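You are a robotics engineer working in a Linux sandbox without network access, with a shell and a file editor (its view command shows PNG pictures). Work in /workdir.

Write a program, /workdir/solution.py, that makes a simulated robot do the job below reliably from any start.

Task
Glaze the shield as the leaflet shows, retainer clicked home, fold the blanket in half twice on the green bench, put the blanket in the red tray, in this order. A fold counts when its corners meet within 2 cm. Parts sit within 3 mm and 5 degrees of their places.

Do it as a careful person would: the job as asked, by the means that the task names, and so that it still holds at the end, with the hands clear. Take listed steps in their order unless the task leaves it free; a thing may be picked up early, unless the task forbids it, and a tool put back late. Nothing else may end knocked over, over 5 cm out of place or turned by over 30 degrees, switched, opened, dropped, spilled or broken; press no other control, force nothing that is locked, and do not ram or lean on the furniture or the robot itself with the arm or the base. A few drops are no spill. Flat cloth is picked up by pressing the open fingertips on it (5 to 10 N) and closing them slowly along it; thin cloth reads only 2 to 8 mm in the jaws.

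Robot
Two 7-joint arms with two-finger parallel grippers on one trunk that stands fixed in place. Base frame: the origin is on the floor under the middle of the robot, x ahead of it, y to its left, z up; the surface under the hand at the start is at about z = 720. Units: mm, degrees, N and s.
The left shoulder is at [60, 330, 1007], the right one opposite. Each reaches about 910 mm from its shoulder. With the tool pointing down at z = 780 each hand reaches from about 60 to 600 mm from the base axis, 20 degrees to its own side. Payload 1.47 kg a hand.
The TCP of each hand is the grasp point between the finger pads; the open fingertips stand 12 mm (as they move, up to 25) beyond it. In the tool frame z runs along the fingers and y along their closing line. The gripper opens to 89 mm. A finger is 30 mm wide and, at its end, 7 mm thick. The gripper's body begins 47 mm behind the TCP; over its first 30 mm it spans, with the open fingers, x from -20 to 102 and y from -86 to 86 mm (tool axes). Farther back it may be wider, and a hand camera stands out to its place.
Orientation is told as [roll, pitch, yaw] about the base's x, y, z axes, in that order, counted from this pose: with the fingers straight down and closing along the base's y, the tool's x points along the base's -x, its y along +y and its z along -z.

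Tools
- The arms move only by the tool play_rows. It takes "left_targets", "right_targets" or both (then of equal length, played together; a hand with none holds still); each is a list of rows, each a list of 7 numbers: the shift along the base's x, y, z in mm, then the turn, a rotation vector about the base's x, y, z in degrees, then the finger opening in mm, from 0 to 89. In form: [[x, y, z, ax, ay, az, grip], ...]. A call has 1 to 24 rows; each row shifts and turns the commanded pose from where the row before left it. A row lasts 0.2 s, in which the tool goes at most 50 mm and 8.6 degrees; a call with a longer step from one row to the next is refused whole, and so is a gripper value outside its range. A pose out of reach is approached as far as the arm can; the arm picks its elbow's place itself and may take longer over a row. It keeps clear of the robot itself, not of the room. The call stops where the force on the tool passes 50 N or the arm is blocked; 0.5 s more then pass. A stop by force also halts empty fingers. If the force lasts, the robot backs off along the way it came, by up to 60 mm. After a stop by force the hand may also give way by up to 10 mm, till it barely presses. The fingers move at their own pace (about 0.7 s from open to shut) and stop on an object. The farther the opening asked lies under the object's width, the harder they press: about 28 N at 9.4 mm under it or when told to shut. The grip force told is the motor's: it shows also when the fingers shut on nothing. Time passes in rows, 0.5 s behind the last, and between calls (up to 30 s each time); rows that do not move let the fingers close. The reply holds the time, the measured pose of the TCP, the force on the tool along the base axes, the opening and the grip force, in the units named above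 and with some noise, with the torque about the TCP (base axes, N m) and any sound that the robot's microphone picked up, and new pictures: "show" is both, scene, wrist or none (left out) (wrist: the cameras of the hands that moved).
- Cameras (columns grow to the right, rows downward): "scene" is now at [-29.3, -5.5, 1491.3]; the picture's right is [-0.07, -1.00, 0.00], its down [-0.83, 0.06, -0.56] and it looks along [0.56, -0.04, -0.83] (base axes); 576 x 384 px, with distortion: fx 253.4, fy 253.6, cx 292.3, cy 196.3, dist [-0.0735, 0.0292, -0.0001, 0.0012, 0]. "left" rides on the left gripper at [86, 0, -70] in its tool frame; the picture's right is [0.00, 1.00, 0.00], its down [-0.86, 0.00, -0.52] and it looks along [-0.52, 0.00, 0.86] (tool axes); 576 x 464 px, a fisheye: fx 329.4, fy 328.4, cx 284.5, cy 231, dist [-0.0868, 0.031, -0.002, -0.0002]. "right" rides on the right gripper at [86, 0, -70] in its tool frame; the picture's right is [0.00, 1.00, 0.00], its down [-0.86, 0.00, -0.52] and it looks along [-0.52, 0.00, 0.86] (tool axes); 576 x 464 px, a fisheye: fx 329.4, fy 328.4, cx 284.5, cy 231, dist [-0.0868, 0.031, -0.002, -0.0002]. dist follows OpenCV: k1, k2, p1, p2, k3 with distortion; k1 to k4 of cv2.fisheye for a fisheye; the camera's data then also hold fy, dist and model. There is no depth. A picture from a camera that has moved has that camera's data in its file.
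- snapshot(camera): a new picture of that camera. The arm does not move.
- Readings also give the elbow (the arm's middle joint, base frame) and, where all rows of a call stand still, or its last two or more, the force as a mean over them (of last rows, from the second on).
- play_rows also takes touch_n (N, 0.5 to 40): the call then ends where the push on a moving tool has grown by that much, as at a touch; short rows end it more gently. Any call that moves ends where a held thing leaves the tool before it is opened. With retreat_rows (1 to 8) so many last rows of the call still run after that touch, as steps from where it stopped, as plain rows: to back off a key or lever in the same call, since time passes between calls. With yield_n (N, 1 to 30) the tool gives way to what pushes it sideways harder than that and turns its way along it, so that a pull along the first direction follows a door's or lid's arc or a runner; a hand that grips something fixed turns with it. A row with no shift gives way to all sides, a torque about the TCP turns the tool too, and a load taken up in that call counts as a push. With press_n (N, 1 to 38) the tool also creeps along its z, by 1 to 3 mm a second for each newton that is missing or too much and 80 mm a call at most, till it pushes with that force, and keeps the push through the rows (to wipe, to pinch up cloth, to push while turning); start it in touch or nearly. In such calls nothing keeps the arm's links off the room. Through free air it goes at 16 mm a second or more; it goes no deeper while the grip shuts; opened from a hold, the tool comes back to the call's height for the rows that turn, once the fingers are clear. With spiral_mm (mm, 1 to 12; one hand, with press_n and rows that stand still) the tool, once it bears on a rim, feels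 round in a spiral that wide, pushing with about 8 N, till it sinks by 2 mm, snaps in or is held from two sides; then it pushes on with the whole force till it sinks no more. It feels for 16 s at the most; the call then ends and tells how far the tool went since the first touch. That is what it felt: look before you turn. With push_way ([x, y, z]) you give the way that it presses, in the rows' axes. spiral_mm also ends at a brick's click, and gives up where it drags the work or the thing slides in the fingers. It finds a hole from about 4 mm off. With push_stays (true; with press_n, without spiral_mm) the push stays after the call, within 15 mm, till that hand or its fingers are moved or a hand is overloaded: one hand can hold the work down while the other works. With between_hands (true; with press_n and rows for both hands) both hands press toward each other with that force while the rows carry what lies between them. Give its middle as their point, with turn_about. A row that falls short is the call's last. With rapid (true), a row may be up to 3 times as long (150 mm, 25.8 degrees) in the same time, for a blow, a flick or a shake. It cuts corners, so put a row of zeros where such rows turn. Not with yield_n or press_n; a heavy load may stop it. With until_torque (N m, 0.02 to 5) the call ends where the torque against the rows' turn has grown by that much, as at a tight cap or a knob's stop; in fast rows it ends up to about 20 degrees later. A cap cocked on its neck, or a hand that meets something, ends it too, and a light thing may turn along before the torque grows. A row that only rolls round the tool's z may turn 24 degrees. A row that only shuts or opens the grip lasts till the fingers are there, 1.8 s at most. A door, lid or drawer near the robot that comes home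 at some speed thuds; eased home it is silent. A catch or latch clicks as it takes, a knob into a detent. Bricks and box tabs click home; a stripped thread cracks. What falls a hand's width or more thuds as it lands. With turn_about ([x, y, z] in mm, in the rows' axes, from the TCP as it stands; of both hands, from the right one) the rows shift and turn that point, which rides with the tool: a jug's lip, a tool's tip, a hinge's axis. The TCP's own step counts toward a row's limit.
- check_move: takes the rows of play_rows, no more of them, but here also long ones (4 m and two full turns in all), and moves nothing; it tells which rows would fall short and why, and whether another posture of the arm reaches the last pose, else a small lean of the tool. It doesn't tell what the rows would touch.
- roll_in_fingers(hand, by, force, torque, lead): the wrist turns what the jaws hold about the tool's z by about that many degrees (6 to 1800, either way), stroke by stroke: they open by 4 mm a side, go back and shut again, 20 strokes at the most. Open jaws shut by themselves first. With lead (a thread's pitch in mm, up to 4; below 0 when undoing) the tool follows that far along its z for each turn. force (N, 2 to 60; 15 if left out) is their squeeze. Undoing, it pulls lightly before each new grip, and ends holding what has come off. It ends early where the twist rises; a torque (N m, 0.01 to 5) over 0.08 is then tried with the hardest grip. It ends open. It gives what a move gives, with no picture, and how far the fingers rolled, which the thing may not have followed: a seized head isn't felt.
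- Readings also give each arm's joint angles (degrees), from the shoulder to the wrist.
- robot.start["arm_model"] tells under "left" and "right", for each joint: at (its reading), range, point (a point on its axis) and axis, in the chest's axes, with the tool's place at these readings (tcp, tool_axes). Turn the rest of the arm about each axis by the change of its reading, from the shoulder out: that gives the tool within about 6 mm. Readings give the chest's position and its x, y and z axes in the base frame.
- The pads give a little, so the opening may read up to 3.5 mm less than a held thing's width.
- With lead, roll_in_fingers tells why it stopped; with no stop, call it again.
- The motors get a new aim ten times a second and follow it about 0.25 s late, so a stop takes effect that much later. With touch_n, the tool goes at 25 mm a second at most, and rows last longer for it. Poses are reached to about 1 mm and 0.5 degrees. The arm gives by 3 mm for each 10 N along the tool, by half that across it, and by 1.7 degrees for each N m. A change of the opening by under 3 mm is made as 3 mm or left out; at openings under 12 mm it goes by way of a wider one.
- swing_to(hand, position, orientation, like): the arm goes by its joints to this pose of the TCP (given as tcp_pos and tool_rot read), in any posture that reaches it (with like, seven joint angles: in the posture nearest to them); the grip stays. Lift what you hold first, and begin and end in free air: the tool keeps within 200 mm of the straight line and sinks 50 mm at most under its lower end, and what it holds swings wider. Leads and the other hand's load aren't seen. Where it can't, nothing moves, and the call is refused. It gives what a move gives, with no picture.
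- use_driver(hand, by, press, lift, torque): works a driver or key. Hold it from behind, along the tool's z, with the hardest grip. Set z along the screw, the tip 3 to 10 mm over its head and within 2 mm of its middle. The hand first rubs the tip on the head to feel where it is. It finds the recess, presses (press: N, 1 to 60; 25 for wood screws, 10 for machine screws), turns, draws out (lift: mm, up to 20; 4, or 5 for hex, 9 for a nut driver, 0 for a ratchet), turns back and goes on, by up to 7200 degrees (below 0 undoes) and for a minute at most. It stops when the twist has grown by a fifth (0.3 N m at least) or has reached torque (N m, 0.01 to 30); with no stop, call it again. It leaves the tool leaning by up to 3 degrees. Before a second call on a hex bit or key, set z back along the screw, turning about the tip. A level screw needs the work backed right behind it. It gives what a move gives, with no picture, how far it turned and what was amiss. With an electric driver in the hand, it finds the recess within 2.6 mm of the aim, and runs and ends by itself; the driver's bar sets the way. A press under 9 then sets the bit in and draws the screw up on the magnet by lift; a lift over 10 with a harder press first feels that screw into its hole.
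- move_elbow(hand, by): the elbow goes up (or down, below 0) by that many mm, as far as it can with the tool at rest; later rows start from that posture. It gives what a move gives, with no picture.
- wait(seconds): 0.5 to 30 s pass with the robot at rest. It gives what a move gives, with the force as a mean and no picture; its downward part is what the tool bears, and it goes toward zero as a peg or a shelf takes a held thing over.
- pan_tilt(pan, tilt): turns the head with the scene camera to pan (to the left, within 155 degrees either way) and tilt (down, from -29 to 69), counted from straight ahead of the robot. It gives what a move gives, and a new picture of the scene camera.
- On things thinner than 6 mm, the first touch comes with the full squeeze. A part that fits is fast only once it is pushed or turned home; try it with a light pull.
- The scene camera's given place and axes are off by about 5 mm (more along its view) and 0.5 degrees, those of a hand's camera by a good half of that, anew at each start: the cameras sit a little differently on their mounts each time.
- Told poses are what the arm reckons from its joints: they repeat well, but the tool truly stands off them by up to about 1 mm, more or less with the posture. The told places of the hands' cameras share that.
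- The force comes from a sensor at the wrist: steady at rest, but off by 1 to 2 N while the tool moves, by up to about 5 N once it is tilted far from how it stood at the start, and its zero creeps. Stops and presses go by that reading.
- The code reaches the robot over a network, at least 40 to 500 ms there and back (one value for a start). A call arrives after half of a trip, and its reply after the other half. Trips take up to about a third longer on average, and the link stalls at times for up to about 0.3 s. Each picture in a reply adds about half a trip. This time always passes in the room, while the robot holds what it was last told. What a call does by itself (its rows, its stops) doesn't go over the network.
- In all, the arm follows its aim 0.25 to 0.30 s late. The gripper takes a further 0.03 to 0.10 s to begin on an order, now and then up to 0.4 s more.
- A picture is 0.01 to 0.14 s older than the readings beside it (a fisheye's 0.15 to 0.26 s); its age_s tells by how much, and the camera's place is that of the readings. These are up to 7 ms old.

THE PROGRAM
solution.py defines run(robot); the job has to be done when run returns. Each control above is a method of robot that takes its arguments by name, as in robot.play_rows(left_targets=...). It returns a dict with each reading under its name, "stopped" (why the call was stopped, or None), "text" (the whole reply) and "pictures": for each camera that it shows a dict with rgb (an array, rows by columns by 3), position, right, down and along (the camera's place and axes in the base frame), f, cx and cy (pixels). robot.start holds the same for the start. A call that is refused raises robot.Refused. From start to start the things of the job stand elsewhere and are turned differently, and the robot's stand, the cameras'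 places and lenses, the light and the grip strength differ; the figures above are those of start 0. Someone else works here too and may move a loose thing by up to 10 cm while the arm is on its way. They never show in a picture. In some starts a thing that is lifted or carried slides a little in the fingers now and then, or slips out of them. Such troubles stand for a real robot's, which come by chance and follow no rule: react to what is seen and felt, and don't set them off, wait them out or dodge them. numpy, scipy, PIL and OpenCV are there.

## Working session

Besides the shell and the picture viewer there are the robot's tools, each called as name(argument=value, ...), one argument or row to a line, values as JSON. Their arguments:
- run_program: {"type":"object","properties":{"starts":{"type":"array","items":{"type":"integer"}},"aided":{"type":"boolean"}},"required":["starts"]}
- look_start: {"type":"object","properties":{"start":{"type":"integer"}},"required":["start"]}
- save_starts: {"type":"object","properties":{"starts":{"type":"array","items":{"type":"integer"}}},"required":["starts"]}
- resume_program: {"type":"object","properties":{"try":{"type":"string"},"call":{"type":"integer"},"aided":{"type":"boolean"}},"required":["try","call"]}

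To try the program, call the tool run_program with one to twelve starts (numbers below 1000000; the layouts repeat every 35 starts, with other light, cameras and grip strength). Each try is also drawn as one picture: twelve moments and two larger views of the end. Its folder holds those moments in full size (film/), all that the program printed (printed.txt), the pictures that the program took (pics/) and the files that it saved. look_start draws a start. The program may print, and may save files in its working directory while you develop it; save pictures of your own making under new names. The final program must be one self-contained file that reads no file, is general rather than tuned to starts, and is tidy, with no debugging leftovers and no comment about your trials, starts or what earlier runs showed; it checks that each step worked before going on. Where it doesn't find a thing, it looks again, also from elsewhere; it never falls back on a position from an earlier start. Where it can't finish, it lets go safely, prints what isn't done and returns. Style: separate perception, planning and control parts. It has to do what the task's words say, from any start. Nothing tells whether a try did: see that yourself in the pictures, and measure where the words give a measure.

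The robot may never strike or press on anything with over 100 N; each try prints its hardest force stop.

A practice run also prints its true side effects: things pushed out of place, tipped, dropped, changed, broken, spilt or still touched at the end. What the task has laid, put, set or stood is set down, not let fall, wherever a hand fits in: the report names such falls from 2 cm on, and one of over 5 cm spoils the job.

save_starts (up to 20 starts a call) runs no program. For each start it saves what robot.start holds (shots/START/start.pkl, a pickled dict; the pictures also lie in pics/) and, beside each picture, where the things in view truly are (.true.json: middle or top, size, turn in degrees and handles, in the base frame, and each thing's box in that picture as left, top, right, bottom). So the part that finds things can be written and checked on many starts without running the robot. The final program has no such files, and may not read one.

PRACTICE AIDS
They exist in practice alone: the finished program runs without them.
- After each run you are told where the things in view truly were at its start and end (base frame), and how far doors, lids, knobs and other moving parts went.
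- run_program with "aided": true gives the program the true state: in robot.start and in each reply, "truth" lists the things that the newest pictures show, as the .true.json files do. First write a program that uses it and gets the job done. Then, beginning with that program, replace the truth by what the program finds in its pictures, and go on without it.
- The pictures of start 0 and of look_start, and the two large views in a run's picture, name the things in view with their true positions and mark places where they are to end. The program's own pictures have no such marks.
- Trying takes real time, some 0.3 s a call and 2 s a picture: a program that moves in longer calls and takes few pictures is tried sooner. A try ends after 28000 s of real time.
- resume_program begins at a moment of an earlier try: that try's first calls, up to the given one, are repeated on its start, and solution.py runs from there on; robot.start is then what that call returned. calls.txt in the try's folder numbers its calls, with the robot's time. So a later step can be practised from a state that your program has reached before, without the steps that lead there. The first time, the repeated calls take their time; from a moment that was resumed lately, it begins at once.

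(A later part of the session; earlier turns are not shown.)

```bash
cd /workdir; grep "FLAT\|SLID\|LIES" runs/011_start100/log.txt | cut -c1-260; echo ----; grep "FLAT\|SLID\|LIES" runs/011_start101/log.txt | cut -c1-260; echo ----; grep "ROLLED\|DROP" runs/011_start102/log.txt | cut -c1-260; echo ---; grep "ROLLED\|DROP" runs/011_start103/log.txt | cut -c1-260
```

```text
LIES [485.0, 254.0, 721.0] 0.00 0
FLAT {} touch 1 short 0.6 tq [-2. -0.  1.] w1 36.4 F [-0.3  0.7  7.8] dz 5.2 w2 36.8
LIES [485.0, 251.0, 721.0] 0.00 0
FLAT {'press': 15} touch 1 short 0.2 tq [-1.  3. -1.] w1 38.0 F [-1.1  0.3  2.2] dz 3.5 w2 38.0
LIES [469.0, 185.0, 721.0] 0.00 0
SLID [-0.9 -0.9  4.8]
LIES [488.0, 215.0, 721.0] 14.00 0
FLAT {'press': 4, 'opening': 55} touch 1 short 1.2 tq [-5. -0. -1.] w1 37.6 F [-0.7 -0.3  5.2] dz 5.2 w2 37.6
LIES [487.0, 216.0, 721.0] 14.00 0
FLAT {'press': 0, 'opening': 55} touch 1 short 1.1 tq [-2.  3. -1.] w1 35.6 F [-0.2 -1.1  6.8] dz 5.7 w2 37.6
LIES [487.0, 215.0, 721.0] 14.00 0
FLAT {'press': 25, 'to': 44, 'rate': 3, 'opening': 56} touch 1 short 1.2 tq [-4.  0.  0.] w1 48.0 F [-3.   0.4 21. ] dz 3.0 w2 44.0
LIES [495.0, 212.0, 721.0] 14.00 0
SLID [ 0.9 -0.2  4.8]
LIES [502.0, 241.0, 721.0] 5.00 0
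FLAT {'lean': 15, 'press': 15} touch 1 short -0.3 tq [-3.  1. -1.] w1 50.0 F [-3.   0.3 16.8] dz 2.1 w2 50.0
LIES [499.0, 241.0, 721.0] 4.00 0
FLAT {'press': 15, 'to': 0, 'rate': 100} touch 1 short 0.3 tq [-1.  1.  0.] w1 0.0 F [-1.   0.6 16.2] dz 5.0 w2 0.4
LIES [500.0, 234.0, 721.0] 4.00 0
FLAT {'press': 15, 'shift': 50} touch 1 short -0.0 tq [-2. -2. -1.] w1 36.4 F [-1.1  1.6 15.1] dz 5.1 w2 37.6
LIES [500.0, 232.0, 721.0] 3.00 0
FLAT {} touch 1 short 0.1 tq [-0.  3.  0.] w1 35.6 F [-0.2  1.   7.4] dz 5.4 w2 37.6
LIES [500.0, 231.0, 721.0] 3.00 0
FLAT {'press': 15} touch 1 short -0.0 tq [-7.  3. -1.] w1 45.6 F [-0.1 -0.3  1.5] dz 4.5 w2 37.6
LIES [501.0, 231.0, 721.0] 3.00 0
SLID [1.1 1.  5.4]
LIES [489.0, 223.0, 721.0] 11.00 0
FLAT {'press': 4, 'opening': 55} touch 1 short 1.2 tq [-5. -2. -1.] w1 35.6 F [ 0.1 -0.6  3.8] dz 5.5 w2 38.4
LIES [489.0, 223.0, 721.0] 11.00 0
FLAT {'press': 0, 'opening': 55} touch 1 short 1.4 tq [-3.  0.  0.] w1 38.8 F [-0.1  0.3  7.7] dz 5.1 w2 38.0
LIES [489.0, 223.0, 721.0] 11.00 0
FLAT {'press': 25, 'to': 44, 'rate': 3, 'opening': 56} touch 1 short 0.9 tq [-3. -2. -1.] w1 48.4 F [-4.7  1.9 23.9] dz 2.8 w2 44.8
LIES [495.0, 221.0, 721.0] 11.00 0
FLAT {'lean': 15} touch 1 short -0.0 tq [ 2. -1. -4.] w1 50.0 F [-0.6  1.   8.5] dz 2.0 w2 50.0
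LIES [493.0, 221.0, 721.0] 11.00 0
FLAT {'lean': 15, 'press': 15} touch 1 short 0.3 tq [ 0.  0. -2.] w1 50.0 F [-1.9  0.2 14.3] dz 2.1 w2 50.0
LIES [490.0, 221.0, 721.0] 11.00 0
FLAT {'press': 15, 'to': 0, 'rate': 100} touch 1 short 0.4 tq [ 1.  1. -2.] w1 0.0 F [-0.5  2.1 15.2] dz 5.1 w2 0.0
LIES [491.0, 218.0, 721.0] 11.00 0
FLAT {'press': 15, 'shift': 50} touch 1 short 0.2 tq [-4.  4. -1.] w1 35.6 F [-0.4  0.8 13.3] dz 5.0 w2 37.6
LIES [492.0, 217.0, 721.0] 10.00 0
FLAT {} touch 1 short 0.4 tq [-2.  2.  0.] w1 39.2 F [0.1 0.1 0.5] dz 5.5 w2 38.4
LIES [493.0, 216.0, 721.0] 10.00 0
FLAT {'press': 15} touch 1 short 0.1 tq [-5. -2.  0.] w1 37.2 F [-1.2  0.9 13.8] dz 4.8 w2 36.4
LIES [495.0, 212.0, 721.0] 10.00 0
SLID [ 0.4 -0.8  3.9]
LIES [489.0, 219.0, 721.0] 14.00 0
FLAT {'press': 4, 'opening': 55} touch 1 short 1.3 tq [ 2.  3. -1.] w1 34.0 F [0.9 0.7 4. ] dz 5.4 w2 37.6
LIES [489.0, 219.0, 721.0] 14.00 0
FLAT {'press': 0, 'opening': 55} touch 1 short 1.1 tq [-2. -1.  0.] w1 36.4 F [-0.1 -0.2  8. ] dz 5.4 w2 38.8
LIES [489.0, 220.0, 721.0] 14.00 0
FLAT {'press': 25, 'to': 44, 'rate': 3, 'opening': 56} touch 1 short 0.9 tq [-4. -1. -1.] w1 42.0 F [-4.1  0.8 23.9] dz 4.2 w2 44.0
LIES [493.0, 219.0, 721.0] 14.00 0
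FLAT {'lean': 15} touch 1 short -0.0 tq [ 0.  2. -1.] w1 50.0 F [-0.6  1.2  9. ] dz 2.5 w2 50.0
LIES [491.0, 220.0, 721.0] 14.00 0
FLAT {'lean': 15, 'press': 15} touch 1 short 0.2 tq [-2.  3. -2.] w1 50.0 F [-2.3  0.6 15.3] dz 2.0 w2 50.0
LIES [489.0, 220.0, 721.0] 14.00 0
FLAT {'press': 15, 'to': 0, 'rate': 100} touch 1 short 0.2 tq [3. 5. 0.] w1 0.0 F [-1.3  0.6 14. ] dz 4.9 w2 0.8
LIES [490.0, 218.0, 721.0] 14.00 0
FLAT {'press': 15, 'shift': 50} touch 1 short -0.0 tq [-1.  5. -1.] w1 35.6 F [-1.5  0.3 15. ] dz 5.2 w2 38.0
LIES [490.0, 218.0, 721.0] 14.00 0
FLAT {} touch 1 short 0.4 tq [-4. -0.  0.] w1 38.0 F [0.1 0.3 6.8] dz 5.0 w2 38.0
LIES [491.0, 216.0, 721.0] 14.00 0
FLAT {'press': 15} touch 1 short 0.1 tq [-6.  4.  0.] w1 40.8 F [-1.2  0.3  3.6] dz 5.1 w2 36.8
LIES [492.0, 215.0, 721.0] 14.00 0
SLID [ 0.5 -0.5  4.1]
LIES [488.0, 220.0, 721.0] 17.00 0
FLAT {'press': 4, 'opening': 55} touch 1 short 1.2 tq [-4.  3. -1.] w1 34.8 F [ 0.4 -0.3  3.1] dz 5.5 w2 37.6
LIES [487.0, 220.0, 721.0] 17.00 0
FLAT {'press': 0, 'opening': 55} touch 1 short 1.3 tq [-0.  1.  1.] w1 38.0 F [0.1 0.  8.9] dz 4.6 w2 37.6
LIES [487.0, 220.0, 721.0] 17.00 0
FLAT {'press': 25, 'to': 44, 'rate': 3, 'opening': 56} touch 1 short 1.0 tq [ 4.  3. -1.] w1 42.0 F [-4.3  0.7 23.9] dz 4.0 w2 44.0
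LIES [494.0, 216.0, 721.0] 17.00 0
FLAT {'lean': 15} touch 1 short -0.4 tq [-3.  6.  1.] w1 50.0 F [-0.4 -0.5  8.3] dz 2.2 w2 50.0
LIES [492.0, 216.0, 721.0] 17.00 0
FLAT {'lean': 15, 'press': 15} touch 1 short 0.3 tq [-2.  4.  1.] w1 50.0 F [-3.1  0.8 17.4] dz 2.0 w2 50.0
LIES [489.0, 216.0, 721.0] 16.00 0
FLAT {'press': 15, 'to': 0, 'rate': 100} touch 1 short 0.2 tq [ 3. -1.  1.] w1 0.0 F [-2.4  1.6 15.4] dz 5.0 w2 0.0
LIES [490.0, 214.0, 721.0] 16.00 0
FLAT {'press': 15, 'shift': 50} touch 1 short 0.2 tq [-0. -3.  1.] w1 35.6 F [ 0.3  0.6 13.9] dz 5.0 w2 38.0
----
LIES [436.0, 256.0, 721.0] 0.00 0
FLAT {} touch 1 short 0.6 tq [ 2. -3. -3.] w1 50.0 F [-1.3  1.1  7.2] dz 2.0 w2 50.0
LIES [435.0, 255.0, 721.0] 0.00 0
FLAT {'press': 15} touch 1 short 0.0 tq [1. 3. 0.] w1 50.0 F [-4.3  1.2 15.2] dz 2.0 w2 50.0
LIES [434.0, 256.0, 721.0] 0.00 0
SLID [-0.1  1.4  6. ]
LIES [437.0, 226.0, 721.0] 18.00 0
FLAT {'press': 4, 'opening': 55} touch 1 short 1.1 tq [5. 5. 1.] w1 50.0 F [-0.5  0.4  2.7] dz 2.0 w2 50.0
LIES [437.0, 226.0, 721.0] 18.00 0
FLAT {'press': 0, 'opening': 55} touch 1 short 0.9 tq [ 1.  1. -1.] w1 50.0 F [-0.7  0.   3. ] dz 2.1 w2 50.0
LIES [437.0, 226.0, 721.0] 19.00 0
FLAT {'press': 25, 'to': 44, 'rate': 3, 'opening': 56} touch 1 short 1.1 tq [ 5.  5. -2.] w1 50.0 F [-8.6  4.6 25.4] dz 2.0 w2 50.0
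LIES [437.0, 225.0, 721.0] 19.00 0
FLAT {'lean': 15} touch 1 short 0.1 tq [ 9.  6. -2.] w1 50.0 F [-0.7  0.6  8.9] dz 2.0 w2 50.0
LIES [435.0, 225.0, 721.0] 19.00 0
FLAT {'lean': 15, 'press': 15} touch 1 short 0.3 tq [ 3.  8. -2.] w1 50.0 F [-1.5 -0.2 13.7] dz 2.1 w2 50.0
LIES [433.0, 224.0, 721.0] 19.00 0
FLAT {'press': 15, 'to': 0, 'rate': 100} touch 1 short 0.2 tq [ 5.  4. -1.] w1 50.0 F [-3.4 -0.4 14.9] dz 2.1 w2 50.0
LIES [433.0, 224.0, 721.0] 19.00 0
FLAT {'press': 15, 'shift': 50} touch 1 short -0.1 tq [3. 1. 0.] w1 50.4 F [-2.5 -1.1 15.1] dz 1.9 w2 50.4
LIES [431.0, 224.0, 721.0] 18.00 0
FLAT {} touch 1 short 0.1 tq [ 6.  1. -1.] w1 50.0 F [-0.1 -2.9  6.3] dz 2.1 w2 50.0
LIES [431.0, 224.0, 721.0] 18.00 0
FLAT {'press': 15} touch 1 short 0.2 tq [5. 5. 0.] w1 50.0 F [-0.2 -0.3  0. ] dz 1.8 w2 50.0
LIES [432.0, 223.0, 721.0] 19.00 0
SLID [-0.7 -1.   3.1]
LIES [436.0, 224.0, 721.0] 20.00 0
FLAT {'press': 4, 'opening': 55} touch 1 short 1.0 tq [-3.  4. -1.] w1 50.0 F [-0.2  0.6  4.6] dz 2.3 w2 50.0
LIES [436.0, 224.0, 721.0] 20.00 0
FLAT {'press': 0, 'opening': 55} touch 1 short 1.1 tq [1. 3. 0.] w1 50.0 F [-0.6  0.   3. ] dz 1.8 w2 50.0
LIES [435.0, 224.0, 721.0] 20.00 0
FLAT {'press': 25, 'to': 44, 'rate': 3, 'opening': 56} touch 1 short 0.9 tq [-0.  4. -1.] w1 50.0 F [-7.1  1.1 23.9] dz 1.9 w2 50.0
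LIES [435.0, 225.0, 721.0] 20.00 0
FLAT {'lean': 15} touch 1 short 0.0 tq [ 6.  3. -1.] w1 50.0 F [-0.8 -0.7  8.9] dz 1.8 w2 50.0
LIES [434.0, 224.0, 721.0] 20.00 0
FLAT {'lean': 15, 'press': 15} touch 1 short 0.1 tq [ 8.  3. -2.] w1 50.0 F [-2.1 -1.7 16.2] dz 1.9 w2 50.0
LIES [433.0, 223.0, 721.0] 20.00 0
FLAT {'press': 15, 'to': 0, 'rate': 100} touch 1 short 0.3 tq [ 2.  2. -3.] w1 50.0 F [-3.5  1.7 14.4] dz 1.9 w2 50.0
LIES [432.0, 223.0, 721.0] 20.00 0
FLAT {'press': 15, 'shift': 50} touch 1 short 0.2 tq [ 5.  7. -1.] w1 50.0 F [-4.4  1.3 14.6] dz 1.9 w2 50.0
LIES [432.0, 222.0, 721.0] 20.00 0
FLAT {} touch 1 short 0.3 tq [7. 5. 0.] w1 50.0 F [-0.9 -0.8  8.4] dz 2.1 w2 50.0
LIES [431.0, 222.0, 721.0] 20.00 0
FLAT {'press': 15} touch 1 short 0.0 tq [1. 4. 0.] w1 50.0 F [-3.  -3.  15.9] dz 2.0 w2 50.0
LIES [429.0, 222.0, 721.0] 19.00 0
SLID [-1.3 -0.4  5.1]
LIES [435.0, 222.0, 721.0] 19.00 0
FLAT {'press': 4, 'opening': 55} touch 1 short 1.3 tq [2. 3. 1.] w1 50.0 F [-2.1  0.5  6.3] dz 1.9 w2 50.0
LIES [434.0, 222.0, 721.0] 19.00 0
FLAT {'press': 0, 'opening': 55} touch 1 short 0.9 tq [5. 3. 1.] w1 50.0 F [-1.2 -0.2  3. ] dz 2.0 w2 50.0
LIES [434.0, 223.0, 721.0] 19.00 0
FLAT {'press': 25, 'to': 44, 'rate': 3, 'opening': 56} touch 1 short 0.9 tq [ 4.  0. -1.] w1 50.0 F [-6.9  1.4 24.4] dz 1.9 w2 50.0
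LIES [433.0, 222.0, 721.0] 20.00 0
FLAT {'lean': 15} touch 1 short 0.2 tq [-0.  2.  2.] w1 50.0 F [0.1 0.8 7.2] dz 2.3 w2 50.0
LIES [432.0, 221.0, 721.0] 19.00 0
FLAT {'lean': 15, 'press': 15} touch 1 short 0.2 tq [2. 1. 1.] w1 50.0 F [-2.4 -0.5 15.9] dz 2.1 w2 50.0
LIES [430.0, 221.0, 721.0] 19.00 0
FLAT {'press': 15, 'to': 0, 'rate': 100} touch 1 short 0.3 tq [-1.  6.  0.] w1 50.0 F [-3.6  2.2 15.2] dz 2.0 w2 50.0
LIES [429.0, 220.0, 721.0] 20.00 0
FLAT {'press': 15, 'shift': 50} touch 1 short 0.2 tq [-4.  1.  3.] w1 50.0 F [-4.4  0.4 15.4] dz 2.0 w2 50.0
LIES [428.0, 220.0, 721.0] 20.00 0
FLAT {} touch 1 short 0.3 tq [3. 2. 0.] w1 50.0 F [-0.8 -0.6  8.8] dz 2.1 w2 50.0
LIES [427.0, 220.0, 721.0] 20.00 0
FLAT {'press': 15} touch 1 short 0.2 tq [-0. -2.  0.] w1 50.0 F [-3.   1.6 15.1] dz 1.9 w2 50.0
LIES [426.0, 220.0, 721.0] 20.00 0
SLID [-2.  -0.5  5.5]
LIES [435.0, 225.0, 721.0] 19.00 0
FLAT {'press': 4, 'opening': 55} touch 1 short 1.1 tq [-2. -3.  0.] w1 50.0 F [-0.8  0.   3.5] dz 2.3 w2 50.0
LIES [436.0, 225.0, 721.0] 20.00 0
FLAT {'press': 0, 'opening': 55} touch 1 short 1.1 tq [-3. -4.  1.] w1 50.0 F [-0.5 -1.1  3.1] dz 2.3 w2 50.0
LIES [435.0, 226.0, 721.0] 20.00 0
FLAT {'press': 25, 'to': 44, 'rate': 3, 'opening': 56} touch 1 short 1.1 tq [-1.  4. -1.] w1 50.0 F [-9.1 -0.4 24.9] dz 2.1 w2 50.0
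LIES [435.0, 226.0, 721.0] 20.00 0
FLAT {'lean': 15} touch 1 short 0.2 tq [-2.  1.  2.] w1 50.0 F [-1.7  0.5  8.5] dz 2.1 w2 50.0
LIES [433.0, 225.0, 721.0] 20.00 0
FLAT {'lean': 15, 'press': 15} touch 1 short -0.1 tq [ 4.  1. -1.] w1 50.0 F [-3.1  1.  16.4] dz 2.2 w2 50.0
LIES [432.0, 224.0, 721.0] 20.00 0
FLAT {'press': 15, 'to': 0, 'rate': 100} touch 1 short 0.2 tq [-6. -1.  0.] w1 50.0 F [-5.6  0.9 15.9] dz 2.1 w2 50.0
LIES [432.0, 223.0, 721.0] 20.00 0
FLAT {'press': 15, 'shift': 50} touch 1 short 0.3 tq [-2.  2. -1.] w1 50.0 F [-2.   1.1 14.5] dz 1.9 w2 50.0
----
DROP -22.32
ROLLED (0, 1.0) [ 1.1 14.7] touch 1 short 6.3 tq [-2. -1.  1.] w1 36.6 F [-0.1 -1.   5.5] dz 4.1 w2 36.3
ROLLED (54, 0.0) [ 0.4 14.5] touch 1 short 0.7 tq [ 0. -3.  0.] w1 38.5 F [-0.3  0.9  3.5] dz 0.7 w2 38.1
ROLLED (0, 0.6) [-0.1 14.2] touch 1 short 7.4 tq [-1.  4. -1.] w1 38.1 F [ 0.3 -0.5  5.9] dz 6.8 w2 38.1
ROLLED (-54, 0.0) [0.7 9.7] touch 1 short 5.8 tq [-0.  1.  0.] w1 38.5 F [-1.2  4.4  7.6] dz 8.2 w2 37.7
ROLLED (50, 1.0) [0.6 4.6] touch 0 short 0.6 tq [-4. -1. -1.] w1 35.5 F [ 2.2 -2.2  8. ] dz 0.9 w2 38.5
ROLLED (0, 0.0) [0.9 7.3] touch 1 short 3.1 tq [ 2.  1. -1.] w1 41.1 F [-3.3 14.1  8. ] dz 5.1 w2 38.5
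ROLLED (0, 1.0) [0.9 5.8] touch 1 short 2.7 tq [-6.  1.  1.] w1 38.5 F [-0.6 -1.1  6.6] dz 4.2 w2 38.1
ROLLED (54, 0.0) [0.5 6.4] touch 0 short 0.8 tq [-5.  3. -3.] w1 50.7 F [-1.3  0.   9.4] dz 0.1 w2 50.7
DROP -26.03
ROLLED (0, 0.6) [0.6 2.6] touch 0 short 0.3 tq [-1. -0. -1.] w1 39.6 F [-2.4  4.4  8.2] dz 1.6 w2 38.5
ROLLED (-54, 0.0) [ 1.  10.2] touch 1 short 0.8 tq [ 1.  0. -1.] w1 40.0 F [-1.3  0.1  6.4] dz 5.7 w2 39.6
ROLLED (50, 1.0) [0.6 8.9] touch 0 short 0.1 tq [-0.  2. -1.] w1 42.9 F [-0.2 -0.1  1.3] dz 1.6 w2 38.1
ROLLED (0, 0.0) [1.7 9.2] touch 1 short 6.1 tq [ 2. -1. -1.] w1 38.9 F [-1.1  4.5  8.6] dz 8.3 w2 37.7
ROLLED (0, 1.0) [1.7 8. ] touch 0 short 0.3 tq [ 0. -3.  0.] w1 50.0 F [-0.1 -1.9  8.4] dz 0.1 w2 50.0
DROP -42.07
ROLLED (54, 0.0) [0.2 0.6] touch 0 short -0.5 tq [1. 1. 0.] w1 50.3 F [-1.6 -0.4  7.9] dz -2.9 w2 50.3
DROP -24.55
ROLLED (0, 0.6) [ 0.3 13.2] touch 1 short 10.2 tq [-14.  -8.   3.] w1 38.9 F [-0.4 -3.   5.4] dz 11.9 w2 38.5
ROLLED (-54, 0.0) [ 0.2 13.7] touch 1 short 8.0 tq [ 9.  1. -3.] w1 50.3 F [-2.5  1.2  6.7] dz 7.2 w2 50.3
DROP -39.04
ROLLED (50, 1.0) [0.1 0.4] touch 0 short 0.4 tq [ 4. -1.  1.] w1 50.0 F [-1.   0.4  7.7] dz -1.3 w2 50.0
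DROP -44.85
ROLLED (0, 0.0) [1.1 0.6] touch 1 short 1.9 tq [4. 2. 0.] w1 42.5 F [0.  0.  0.7] dz 4.3 w2 38.5
ROLLED (0, 1.0) [0.4 0.7] touch 1 short 1.4 tq [ 5.  2. -0.] w1 43.3 F [-1.  -0.8  3.9] dz 3.9 w2 36.3
ROLLED (54, 0.0) [0.3 1.2] touch 1 short 2.1 tq [5. 1. 1.] w1 38.5 F [ 0.1 -0.1  1. ] dz 4.8 w2 38.5
ROLLED (0, 0.6) [ 0.6 -7.8] touch 1 short 0.6 tq [7. 2. 1.] w1 38.1 F [-0.1  0.2  0.5] dz 5.3 w2 38.1
ROLLED (-54, 0.0) [0.5 1.2] touch 1 short 6.9 tq [5. 0. 0.] w1 37.7 F [-0.2 -0.2  1.4] dz 5.2 w2 37.7
ROLLED (50, 1.0) [0.3 3.7] touch 1 short 8.7 tq [-4. -2.  3.] w1 38.9 F [-0.9 -3.2  6.4] dz 10.8 w2 38.1
ROLLED (0, 0.0) [0.7 1.1] touch 1 short 6.1 tq [3. 0. 1.] w1 39.2 F [-1.1 -4.5  8.3] dz 8.3 w2 38.1
ROLLED (0, 1.0) [0.4 1.1] touch 1 short 6.7 tq [1. 2. 1.] w1 38.1 F [0.1 1.4 1. ] dz 5.6 w2 38.5
ROLLED (54, 0.0) [0.4 0.9] touch 0 short 0.5 tq [6. 2. 9.] w1 50.3 F [0.2 1.  7.9] dz 0.7 w2 50.3
DROP -33.93
ROLLED (0, 0.6) [0.3 9.3] touch 1 short 6.8 tq [ 1. -2.  1.] w1 37.7 F [-0.7  0.5  2.9] dz 5.7 w2 37.7
ROLLED (-54, 0.0) [0.2 7.7] touch 1 short 7.6 tq [6. 2. 1.] w1 40.0 F [-0.7  9.5  5.9] dz 9.0 w2 38.1
ROLLED (50, 1.0) [0.8 7.4] touch 0 short -0.3 tq [3. 0. 1.] w1 50.0 F [ 0.4 -1.3  7.2] dz -2.2 w2 50.0
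DROP -21.95
ROLLED (0, 0.0) [ 1.4 12.4] touch 1 short 5.9 tq [ 9. -4.  2.] w1 38.9 F [-2.4  2.5  9.1] dz 8.4 w2 37.7
ROLLED (0, 1.0) [ 1.2 10.7] touch 1 short 1.7 tq [0. 0. 0.] w1 38.5 F [ 0.2 -0.1  0.5] dz 4.4 w2 38.5
ROLLED (54, 0.0) [ 1.  11.2] touch 1 short 4.8 tq [ 3. -5.  1.] w1 39.2 F [-0.4  3.7  7. ] dz 7.3 w2 38.5
ROLLED (0, 0.6) [ 0.4 10.6] touch 0 short 0.2 tq [-5. -5. -0.] w1 38.1 F [0.4 0.2 0.6] dz 6.1 w2 38.1
ROLLED (-54, 0.0) [0.6 8.6] touch 0 short -0.3 tq [ 5. -6.  1.] w1 49.6 F [-0.7 -0.1  6.1] dz -2.6 w2 37.7
ROLLED (50, 1.0) [ 5.6 -0.6] touch 1 short -0.2 tq [ 6. -8.  2.] w1 38.9 F [-1.6  3.6  8.6] dz 2.2 w2 37.7
ROLLED (0, 0.0) [0.7 0.3] touch 1 short 4.7 tq [ 1. -6.  1.] w1 38.1 F [0.7 0.1 2.3] dz 3.1 w2 38.1
ROLLED (0, 1.0) [ 0.5 -0.3] touch 1 short 6.3 tq [ 7. -4. -0.] w1 38.1 F [ 0.5 -0.1  2. ] dz 4.7 w2 38.1
ROLLED (54, 0.0) [ 0.6 -0. ] touch 1 short 5.2 tq [ 7. -8.  2.] w1 37.7 F [-1.  -1.3  3.9] dz 3.7 w2 37.7
ROLLED (0, 0.6) [0.6 0.2] touch 1 short 6.4 tq [  9. -11.   1.] w1 37.7 F [-0.1  0.1  3. ] dz 5.1 w2 37.7
ROLLED (-54, 0.0) [ 0.6 -0.2] touch 0 short -0.6 tq [ 5. -9.  2.] w1 50.0 F [0.1 2.5 5.7] dz -3.2 w2 50.0
---
DROP 26.44
ROLLED (0, 1.0) [-1.9 14.3] touch 1 short 3.7 tq [-4. -5. -2.] w1 36.3 F [-0.2 -0.2  0.8] dz 3.0 w2 36.1
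ROLLED (54, 0.0) [-1.6 14.5] touch 1 short 6.2 tq [-1. -4.  1.] w1 36.8 F [-2.9 -3.2 12.9] dz 5.7 w2 37.5
ROLLED (0, 0.6) [-1.7 12.9] touch 1 short 5.5 tq [ 2. -3. -3.] w1 43.7 F [-0.2 -0.3  1.8] dz 6.4 w2 37.5
ROLLED (-54, 0.0) [-0.7  9. ] touch 1 short 3.7 tq [-10.  -9.  -3.] w1 38.9 F [-0.2 -0.8  6. ] dz 6.4 w2 38.4
ROLLED (50, 1.0) [-0.1 -5.6] touch 1 short 3.1 tq [ 0. -2. -2.] w1 38.4 F [-0.4 -0.4  1.8] dz 3.2 w2 38.9
ROLLED (0, 0.0) [ 0.6 -9.3] touch 1 short 0.9 tq [-6. -3. -9.] w1 40.5 F [ -2.  -15.5   7.9] dz 2.9 w2 38.0
ROLLED (0, 1.0) [ 0.5 -4.9] touch 1 short 2.1 tq [-3. -3. -2.] w1 37.3 F [0.4 0.4 0.5] dz 4.2 w2 38.9
ROLLED (54, 0.0) [ 0.3 -4.3] touch 1 short 2.4 tq [-5. -3. -1.] w1 38.0 F [ 0.1 -0.9  2. ] dz 4.9 w2 37.5
ROLLED (0, 0.6) [ 0.  -1.3] touch 1 short 3.0 tq [-1. -6. -1.] w1 38.4 F [-0.2  0.   0.4] dz 5.9 w2 38.4
ROLLED (-54, 0.0) [ 0.2 -0.5] touch 0 short 1.1 tq [ 3. -3. -1.] w1 38.0 F [ 1.8 -0.5  6.3] dz 3.7 w2 38.0
ROLLED (50, 1.0) [-0.   0.3] touch 0 short 1.4 tq [-1. -7. -3.] w1 37.3 F [ 1.3 -0.3  7.7] dz 4.1 w2 36.3
ROLLED (0, 0.0) [0.5 0.4] touch 1 short 2.1 tq [ 0. -6. -1.] w1 42.1 F [0.  0.1 1.4] dz 4.5 w2 38.0
ROLLED (0, 1.0) [0.7 0.7] touch 0 short 0.1 tq [ -1. -12.  -2.] w1 38.9 F [-1.2 -4.3  8.4] dz 0.7 w2 37.5
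ROLLED (54, 0.0) [-0.  -7.6] touch 1 short 1.1 tq [  0. -10.  -1.] w1 49.9 F [1.2 1.4 6.6] dz 1.5 w2 49.9
DROP 41.22
ROLLED (0, 0.6) [-0.7 -6.9] touch 1 short 5.4 tq [ 4. -9. -2.] w1 37.3 F [-0.6 -0.4  8.5] dz 5.5 w2 36.3
ROLLED (-54, 0.0) [-0.8 -6.5] touch 1 short 5.3 tq [ -7. -16.   2.] w1 38.4 F [ 1.  -3.2  5.9] dz 7.9 w2 37.5
ROLLED (50, 1.0) [-0.6 -7. ] touch 1 short 7.6 tq [ -0. -14.  -1.] w1 38.4 F [-0.8  4.3  7.8] dz 9.0 w2 37.5
ROLLED (0, 0.0) [-0.2 -7.2] touch 1 short 5.9 tq [ -2. -10.  -1.] w1 38.9 F [ 0.9 -3.1  7.6] dz 8.2 w2 38.0
ROLLED (0, 1.0) [ 0.7 -0. ] touch 1 short 6.2 tq [-8. -8. -1.] w1 39.1 F [ 0.5 -3.7  7.3] dz 8.3 w2 38.0
ROLLED (54, 0.0) [ 0.2 -0.3] touch 1 short 5.6 tq [-4. -8. -1.] w1 38.9 F [-1.8  3.7  7.1] dz 7.9 w2 38.0
ROLLED (0, 0.6) [ 0.4 -0.7] touch 1 short 5.1 tq [-4. -9. -1.] w1 38.9 F [-1.8  3.7  7.8] dz 7.1 w2 38.0
ROLLED (-54, 0.0) [ 0.3 -0.4] touch 0 short 0.3 tq [ -4. -11.  -1.] w1 49.9 F [-2.7 -0.1  8.3] dz -4.0 w2 49.9
DROP 25.81
ROLLED (50, 1.0) [ -0.7 -10.2] touch 0 short 0.3 tq [-4. -9. -3.] w1 38.4 F [0.  4.2 6.4] dz 1.1 w2 37.5
ROLLED (0, 0.0) [ 0.1 -0.5] touch 0 short 0.3 tq [ -4. -11.  -2.] w1 49.9 F [-2.3 -5.6  7.4] dz -0.0 w2 49.9
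DROP 29.84
ROLLED (0, 1.0) [  0.3 -10.2] touch 1 short 2.3 tq [ -3. -10.  -2.] w1 38.0 F [ 0.7 -0.6  2.1] dz 3.2 w2 38.0
ROLLED (54, 0.0) [  0.4 -12.2] touch 0 short -0.4 tq [ -5. -11.  -2.] w1 49.9 F [-0.5  2.1  8.2] dz -1.1 w2 49.9
DROP 29.85
ROLLED (0, 0.6) [-1.1 -8. ] touch 0 short -0.1 tq [ -2. -10.   0.] w1 37.5 F [ 0.4 -0.3  3. ] dz 3.3 w2 37.5
ROLLED (-54, 0.0) [-0.9 -7.2] touch 1 short 2.7 tq [ -5. -10.  -2.] w1 39.1 F [ 0.2 -4.6  8.1] dz 5.1 w2 38.0
ROLLED (50, 1.0) [-0.6 -6.7] touch 1 short 6.4 tq [ 1. -8. -2.] w1 38.0 F [-1.5 -0.2  7.1] dz 3.9 w2 37.5
ROLLED (0, 0.0) [-0.6 -7.1] touch 1 short 5.8 tq [-2. -2. -2.] w1 38.9 F [ 0.2 -4.7  8.2] dz 7.2 w2 37.5
ROLLED (0, 1.0) [-0.5 -6.5] touch 1 short 6.1 tq [ 1. -8. -4.] w1 38.9 F [-0.8  0.5  7.5] dz 4.0 w2 37.5
ROLLED (54, 0.0) [-0.8 -6.4] touch 1 short 7.8 tq [  3. -11.  -1.] w1 39.1 F [-0.8  4.1  7.8] dz 10.0 w2 38.0
ROLLED (0, 0.6) [-0.8 -6.5] touch 1 short 6.0 tq [ -5. -11.  -2.] w1 38.4 F [0.3 0.1 5.7] dz 5.0 w2 38.0
ROLLED (-54, 0.0) [-0.5 -6.7] touch 1 short 4.5 tq [ -5. -10.  -1.] w1 39.1 F [ 0.6 -3.2  6.4] dz 6.9 w2 38.4
ROLLED (50, 1.0) [-0.4 -6.3] touch 1 short 6.6 tq [ -2. -11.  -1.] w1 38.9 F [-1.8  4.1  8. ] dz 8.2 w2 37.5
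ROLLED (0, 0.0) [-0.5 -6.5] touch 1 short 7.0 tq [ -3. -12.  -2.] w1 38.4 F [ 0.7 -3.3  7.9] dz 9.4 w2 37.5
ROLLED (0, 1.0) [0.3 0.2] touch 1 short 6.8 tq [ -3. -13.  -1.] w1 37.5 F [ 0.  -0.1  4.1] dz 5.1 w2 37.5
ROLLED (54, 0.0) [0.1 0.6] touch 1 short 6.5 tq [ -1. -12.  -2.] w1 39.6 F [-1.   5.   7.7] dz 9.3 w2 38.4
ROLLED (0, 0.6) [ 0.3 -0.1] touch 1 short 6.8 tq [ -3. -11.  -2.] w1 38.0 F [-1.1 -0.5  7. ] dz 4.9 w2 38.0
ROLLED (-54, 0.0) [ 0.6 -0.3] touch 1 short 6.6 tq [ -3. -15.  -1.] w1 38.4 F [-0.1 -3.7  7.1] dz 8.8 w2 37.5
```

```bash
cd /workdir; cat src/a_head.py src/b_cam.py
```

```text
import copy
import itertools
from collections import namedtuple

import cv2
import numpy as np
from scipy import ndimage, optimize
from scipy.spatial.transform import Rotation

BENCH_Z = 720.0
HANDS = ("left", "right")
SIDE = {"left": 1, "right": -1}
OTHER = {"left": "right", "right": "left"}


class Trouble(Exception):
    """A step that did not work and cannot be put right."""


def note(*words):
    pass


# ---------------------------------------------------------------- geometry

def unit(v):
    v = np.asarray(v, float)
    return v / max(np.linalg.norm(v), 1e-9)


def heading(v):
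    return float(np.degrees(np.arctan2(v[1], v[0])))


def towards(degrees):
    return np.array([np.cos(np.radians(degrees)), np.sin(np.radians(degrees))])


def across(v):
    return np.array([-v[1], v[0]])


def wrap(angle, period=360.0):
    return (angle + period / 2) % period - period / 2


def at(xy, z):
    return np.array([xy[0], xy[1], z], float)


def turn(rotvec):
    return Rotation.from_rotvec(rotvec, degrees=True).as_matrix()


TOOL_DOWN = np.diag([-1.0, 1.0, -1.0])


class Pose(namedtuple("Pose", "p yaw lean")):
    """A TCP place, the turn about the fingers (not wrapped) and the fingers' lean from straight down."""

    def __new__(cls, p, yaw, lean=(0.0, 0.0)):
        return super().__new__(cls, np.array(p, float), float(yaw), np.array(lean, float))

    @classmethod
    def of(cls, p, axes, near_yaw):
        lean = unit(axes[:2, 2]) * np.degrees(np.arccos(np.clip(-axes[2, 2], -1, 1)))
        yaw = heading((turn([-lean[1], lean[0], 0]) @ axes @ TOOL_DOWN)[:, 0])
        return cls(p, near_yaw + wrap(yaw - near_yaw), lean)

    @property
    def axes(self):
        return turn([self.lean[1], -self.lean[0], 0]) @ turn([0, 0, self.yaw]) @ TOOL_DOWN

    def shifted(self, dx=0.0, dy=0.0, dz=0.0):
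        return Pose(self.p + [dx, dy, dz], self.yaw, self.lean)

    def with_z(self, z):
        return Pose(at(self.p, z), self.yaw, self.lean)

    def blend(self, other, share):
        return Pose(*(a + (b - a) * share for a, b in zip(self, other)))



class Box(namedtuple("Box", "centre axes size")):
    """A rigid part: its middle, its axes as columns (along, across, up) and its measures."""

    @classmethod
    def level(cls, centre, yaw, size):
        return cls(np.array(centre, float), turn([0, 0, yaw]), np.array(size, float))

    @property
    def yaw(self):
        return heading(self.axes[:, 0])

    @property
    def tilt(self):
        return float(np.degrees(np.arccos(np.clip(self.axes[2, 2], -1, 1))))

    def point(self, local):
        return self.centre + np.asarray(local, float) @ self.axes.T

    def local(self, point):
        return (np.asarray(point, float) - self.centre) @ self.axes

    def changed(self, change):
        """Shifted (mm) and turned (degrees) along its own axes."""
        return Box(self.point(change[:3]), self.axes @ turn(change[3:]), self.size)

    def facing(self, yaw):
        """The same box, its long axis counted the way that lies nearer to this yaw."""
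        return self if abs(wrap(self.yaw - yaw)) <= 90 else self.changed([0, 0, 0, 0, 0, 180])

# -------------------------------------------------------------- perception

class Grid:
    """A level window on the bench, as a picture whose rows run along `ahead` and columns to its left."""

    def __init__(self, centre, half, step, yaw=0.0):
        self.centre, self.step = np.array(centre[:2], float), step
        self.axes = np.array([towards(yaw), towards(yaw + 90)])
        self.shape = tuple(2 * int(round(h / step)) + 1 for h in np.broadcast_to(half, 2))
        self.middle = (np.array(self.shape) - 1) / 2
        self.xy = self.place(np.moveaxis(np.indices(self.shape), 0, -1))

    def place(self, cell):
        return self.centre + ((np.asarray(cell, float) - self.middle) * self.step) @ self.axes

    def cell(self, xy):
        return (np.asarray(xy, float)[..., :2] - self.centre) @ self.axes.T / self.step + self.middle

    def points(self, z):
        return np.dstack([self.xy, np.full(self.shape, float(z))])


class View:
    """One picture with its camera model."""

    def __init__(self, picture):
        self.rgb = np.asarray(picture["rgb"], np.float32)
        self.origin = np.array(picture["position"], float)
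        u, _, vt = np.linalg.svd(np.array([picture["right"], picture["down"], picture["along"]], float))
        self.axes = u @ vt
        self.focal = np.array([picture["f"], picture.get("fy", picture["f"])], float)
        self.centre = np.array([picture["cx"], picture["cy"]], float)
        self.dist = np.array(picture.get("dist", np.zeros(5)), float)
        self.fisheye = picture.get("model") == "fisheye"

    def remounted(self, mount):
        """The same picture from a camera shifted (mm) and turned (degrees) along its own axes."""
        other = copy.copy(self)
        other.origin, other.axes = self.origin + mount[:3] @ self.axes, turn(mount[3:]) @ self.axes
        return other

    def project(self, points):
        x, y, z = np.moveaxis((np.asarray(points, float) - self.origin) @ self.axes.T, -1, 0)
        k = self.dist
        if self.fisheye:
            r = np.hypot(x, y) + 1e-9
            t = np.minimum(np.arctan2(r, z), 1.5)
            gain = t * (1 + t ** 2 * (k[0] + t ** 2 * (k[1] + t ** 2 * (k[2] + t ** 2 * k[3])))) / r
            flat = x * gain, y * gain
        else:
            x, y = (np.clip(v / np.maximum(z, 1e-3), -2, 2) for v in (x, y))
            r2 = x * x + y * y
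            gain = 1 + r2 * (k[0] + r2 * (k[1] + r2 * k[4]))
            flat = (x * gain + 2 * k[2] * x * y + k[3] * (r2 + 2 * x * x),
                    y * gain + 2 * k[3] * x * y + k[2] * (r2 + 2 * y * y))
        return np.stack(flat, -1) * self.focal + self.centre

    def sample(self, points, image=None):
        """The picture's values at a 2-d array of points; zero outside the picture."""
        uv = self.project(points).astype(np.float32)
        return cv2.remap(self.rgb if image is None else image, uv[..., 0], uv[..., 1], cv2.INTER_LINEAR)

    def top(self, grid, z, image=None):
        return self.sample(grid.points(z), image)


def hues(rgb, blur=0.8):
    """Log ratios of red to green and of green to blue, and the brightness."""
    soft = cv2.GaussianBlur(rgb, (0, 0), blur) + 3.0
    logs = np.log(soft)
    return logs[..., 0] - logs[..., 1], logs[..., 1] - logs[..., 2], soft.max(-1)


def colour_classes(rgb):
    """Masks of the bench's, the blanket's, the tray's, the mat's and the retainer's colours."""
    rg, gb, bright = hues(rgb)
    lit = bright > 22
    green = lit & (rg < 0.02) & (gb > 0.14) & (gb < 0.6)
    if green.sum() > 0.03 * green.size:
        rg = rg - np.clip(np.median(rg[green]) + 0.13, -0.1, 0.1)
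        gb = gb - np.clip(np.median(gb[green]) - 0.31, -0.1, 0.1)
        lit = bright > np.where(rg > 0.2, 0.55, 0.35) * np.median(bright[green])
    yellow = lit & (gb > 0.75) & (rg < 0.42) & (gb > 0.45 + 2.2 * rg)
    red = lit & (rg > 0.75) & (gb < 0.62 * rg)
    mat = lit & (rg > 0.36) & (rg <= 0.75) & (gb < 0.62 * rg)
    cloth = lit & (rg > 0.2) & (rg + gb > 0.56) & ~yellow & ~red & ~mat
    bench = lit & (rg <= 0.2) & (gb - rg > 0.22) & (gb < 0.75)
    return dict(bench=bench, cloth=cloth, red=red, mat=mat, yellow=yellow)


def disc(radius):
    size = 2 * int(round(radius)) + 1
    return cv2.getStructuringElement(cv2.MORPH_ELLIPSE, (size, size))


def largest_blob(mask):
    labels, count = ndimage.label(mask)
    if not count:
        return mask
    return labels == 1 + np.argmax(np.bincount(labels.ravel())[1:])
```

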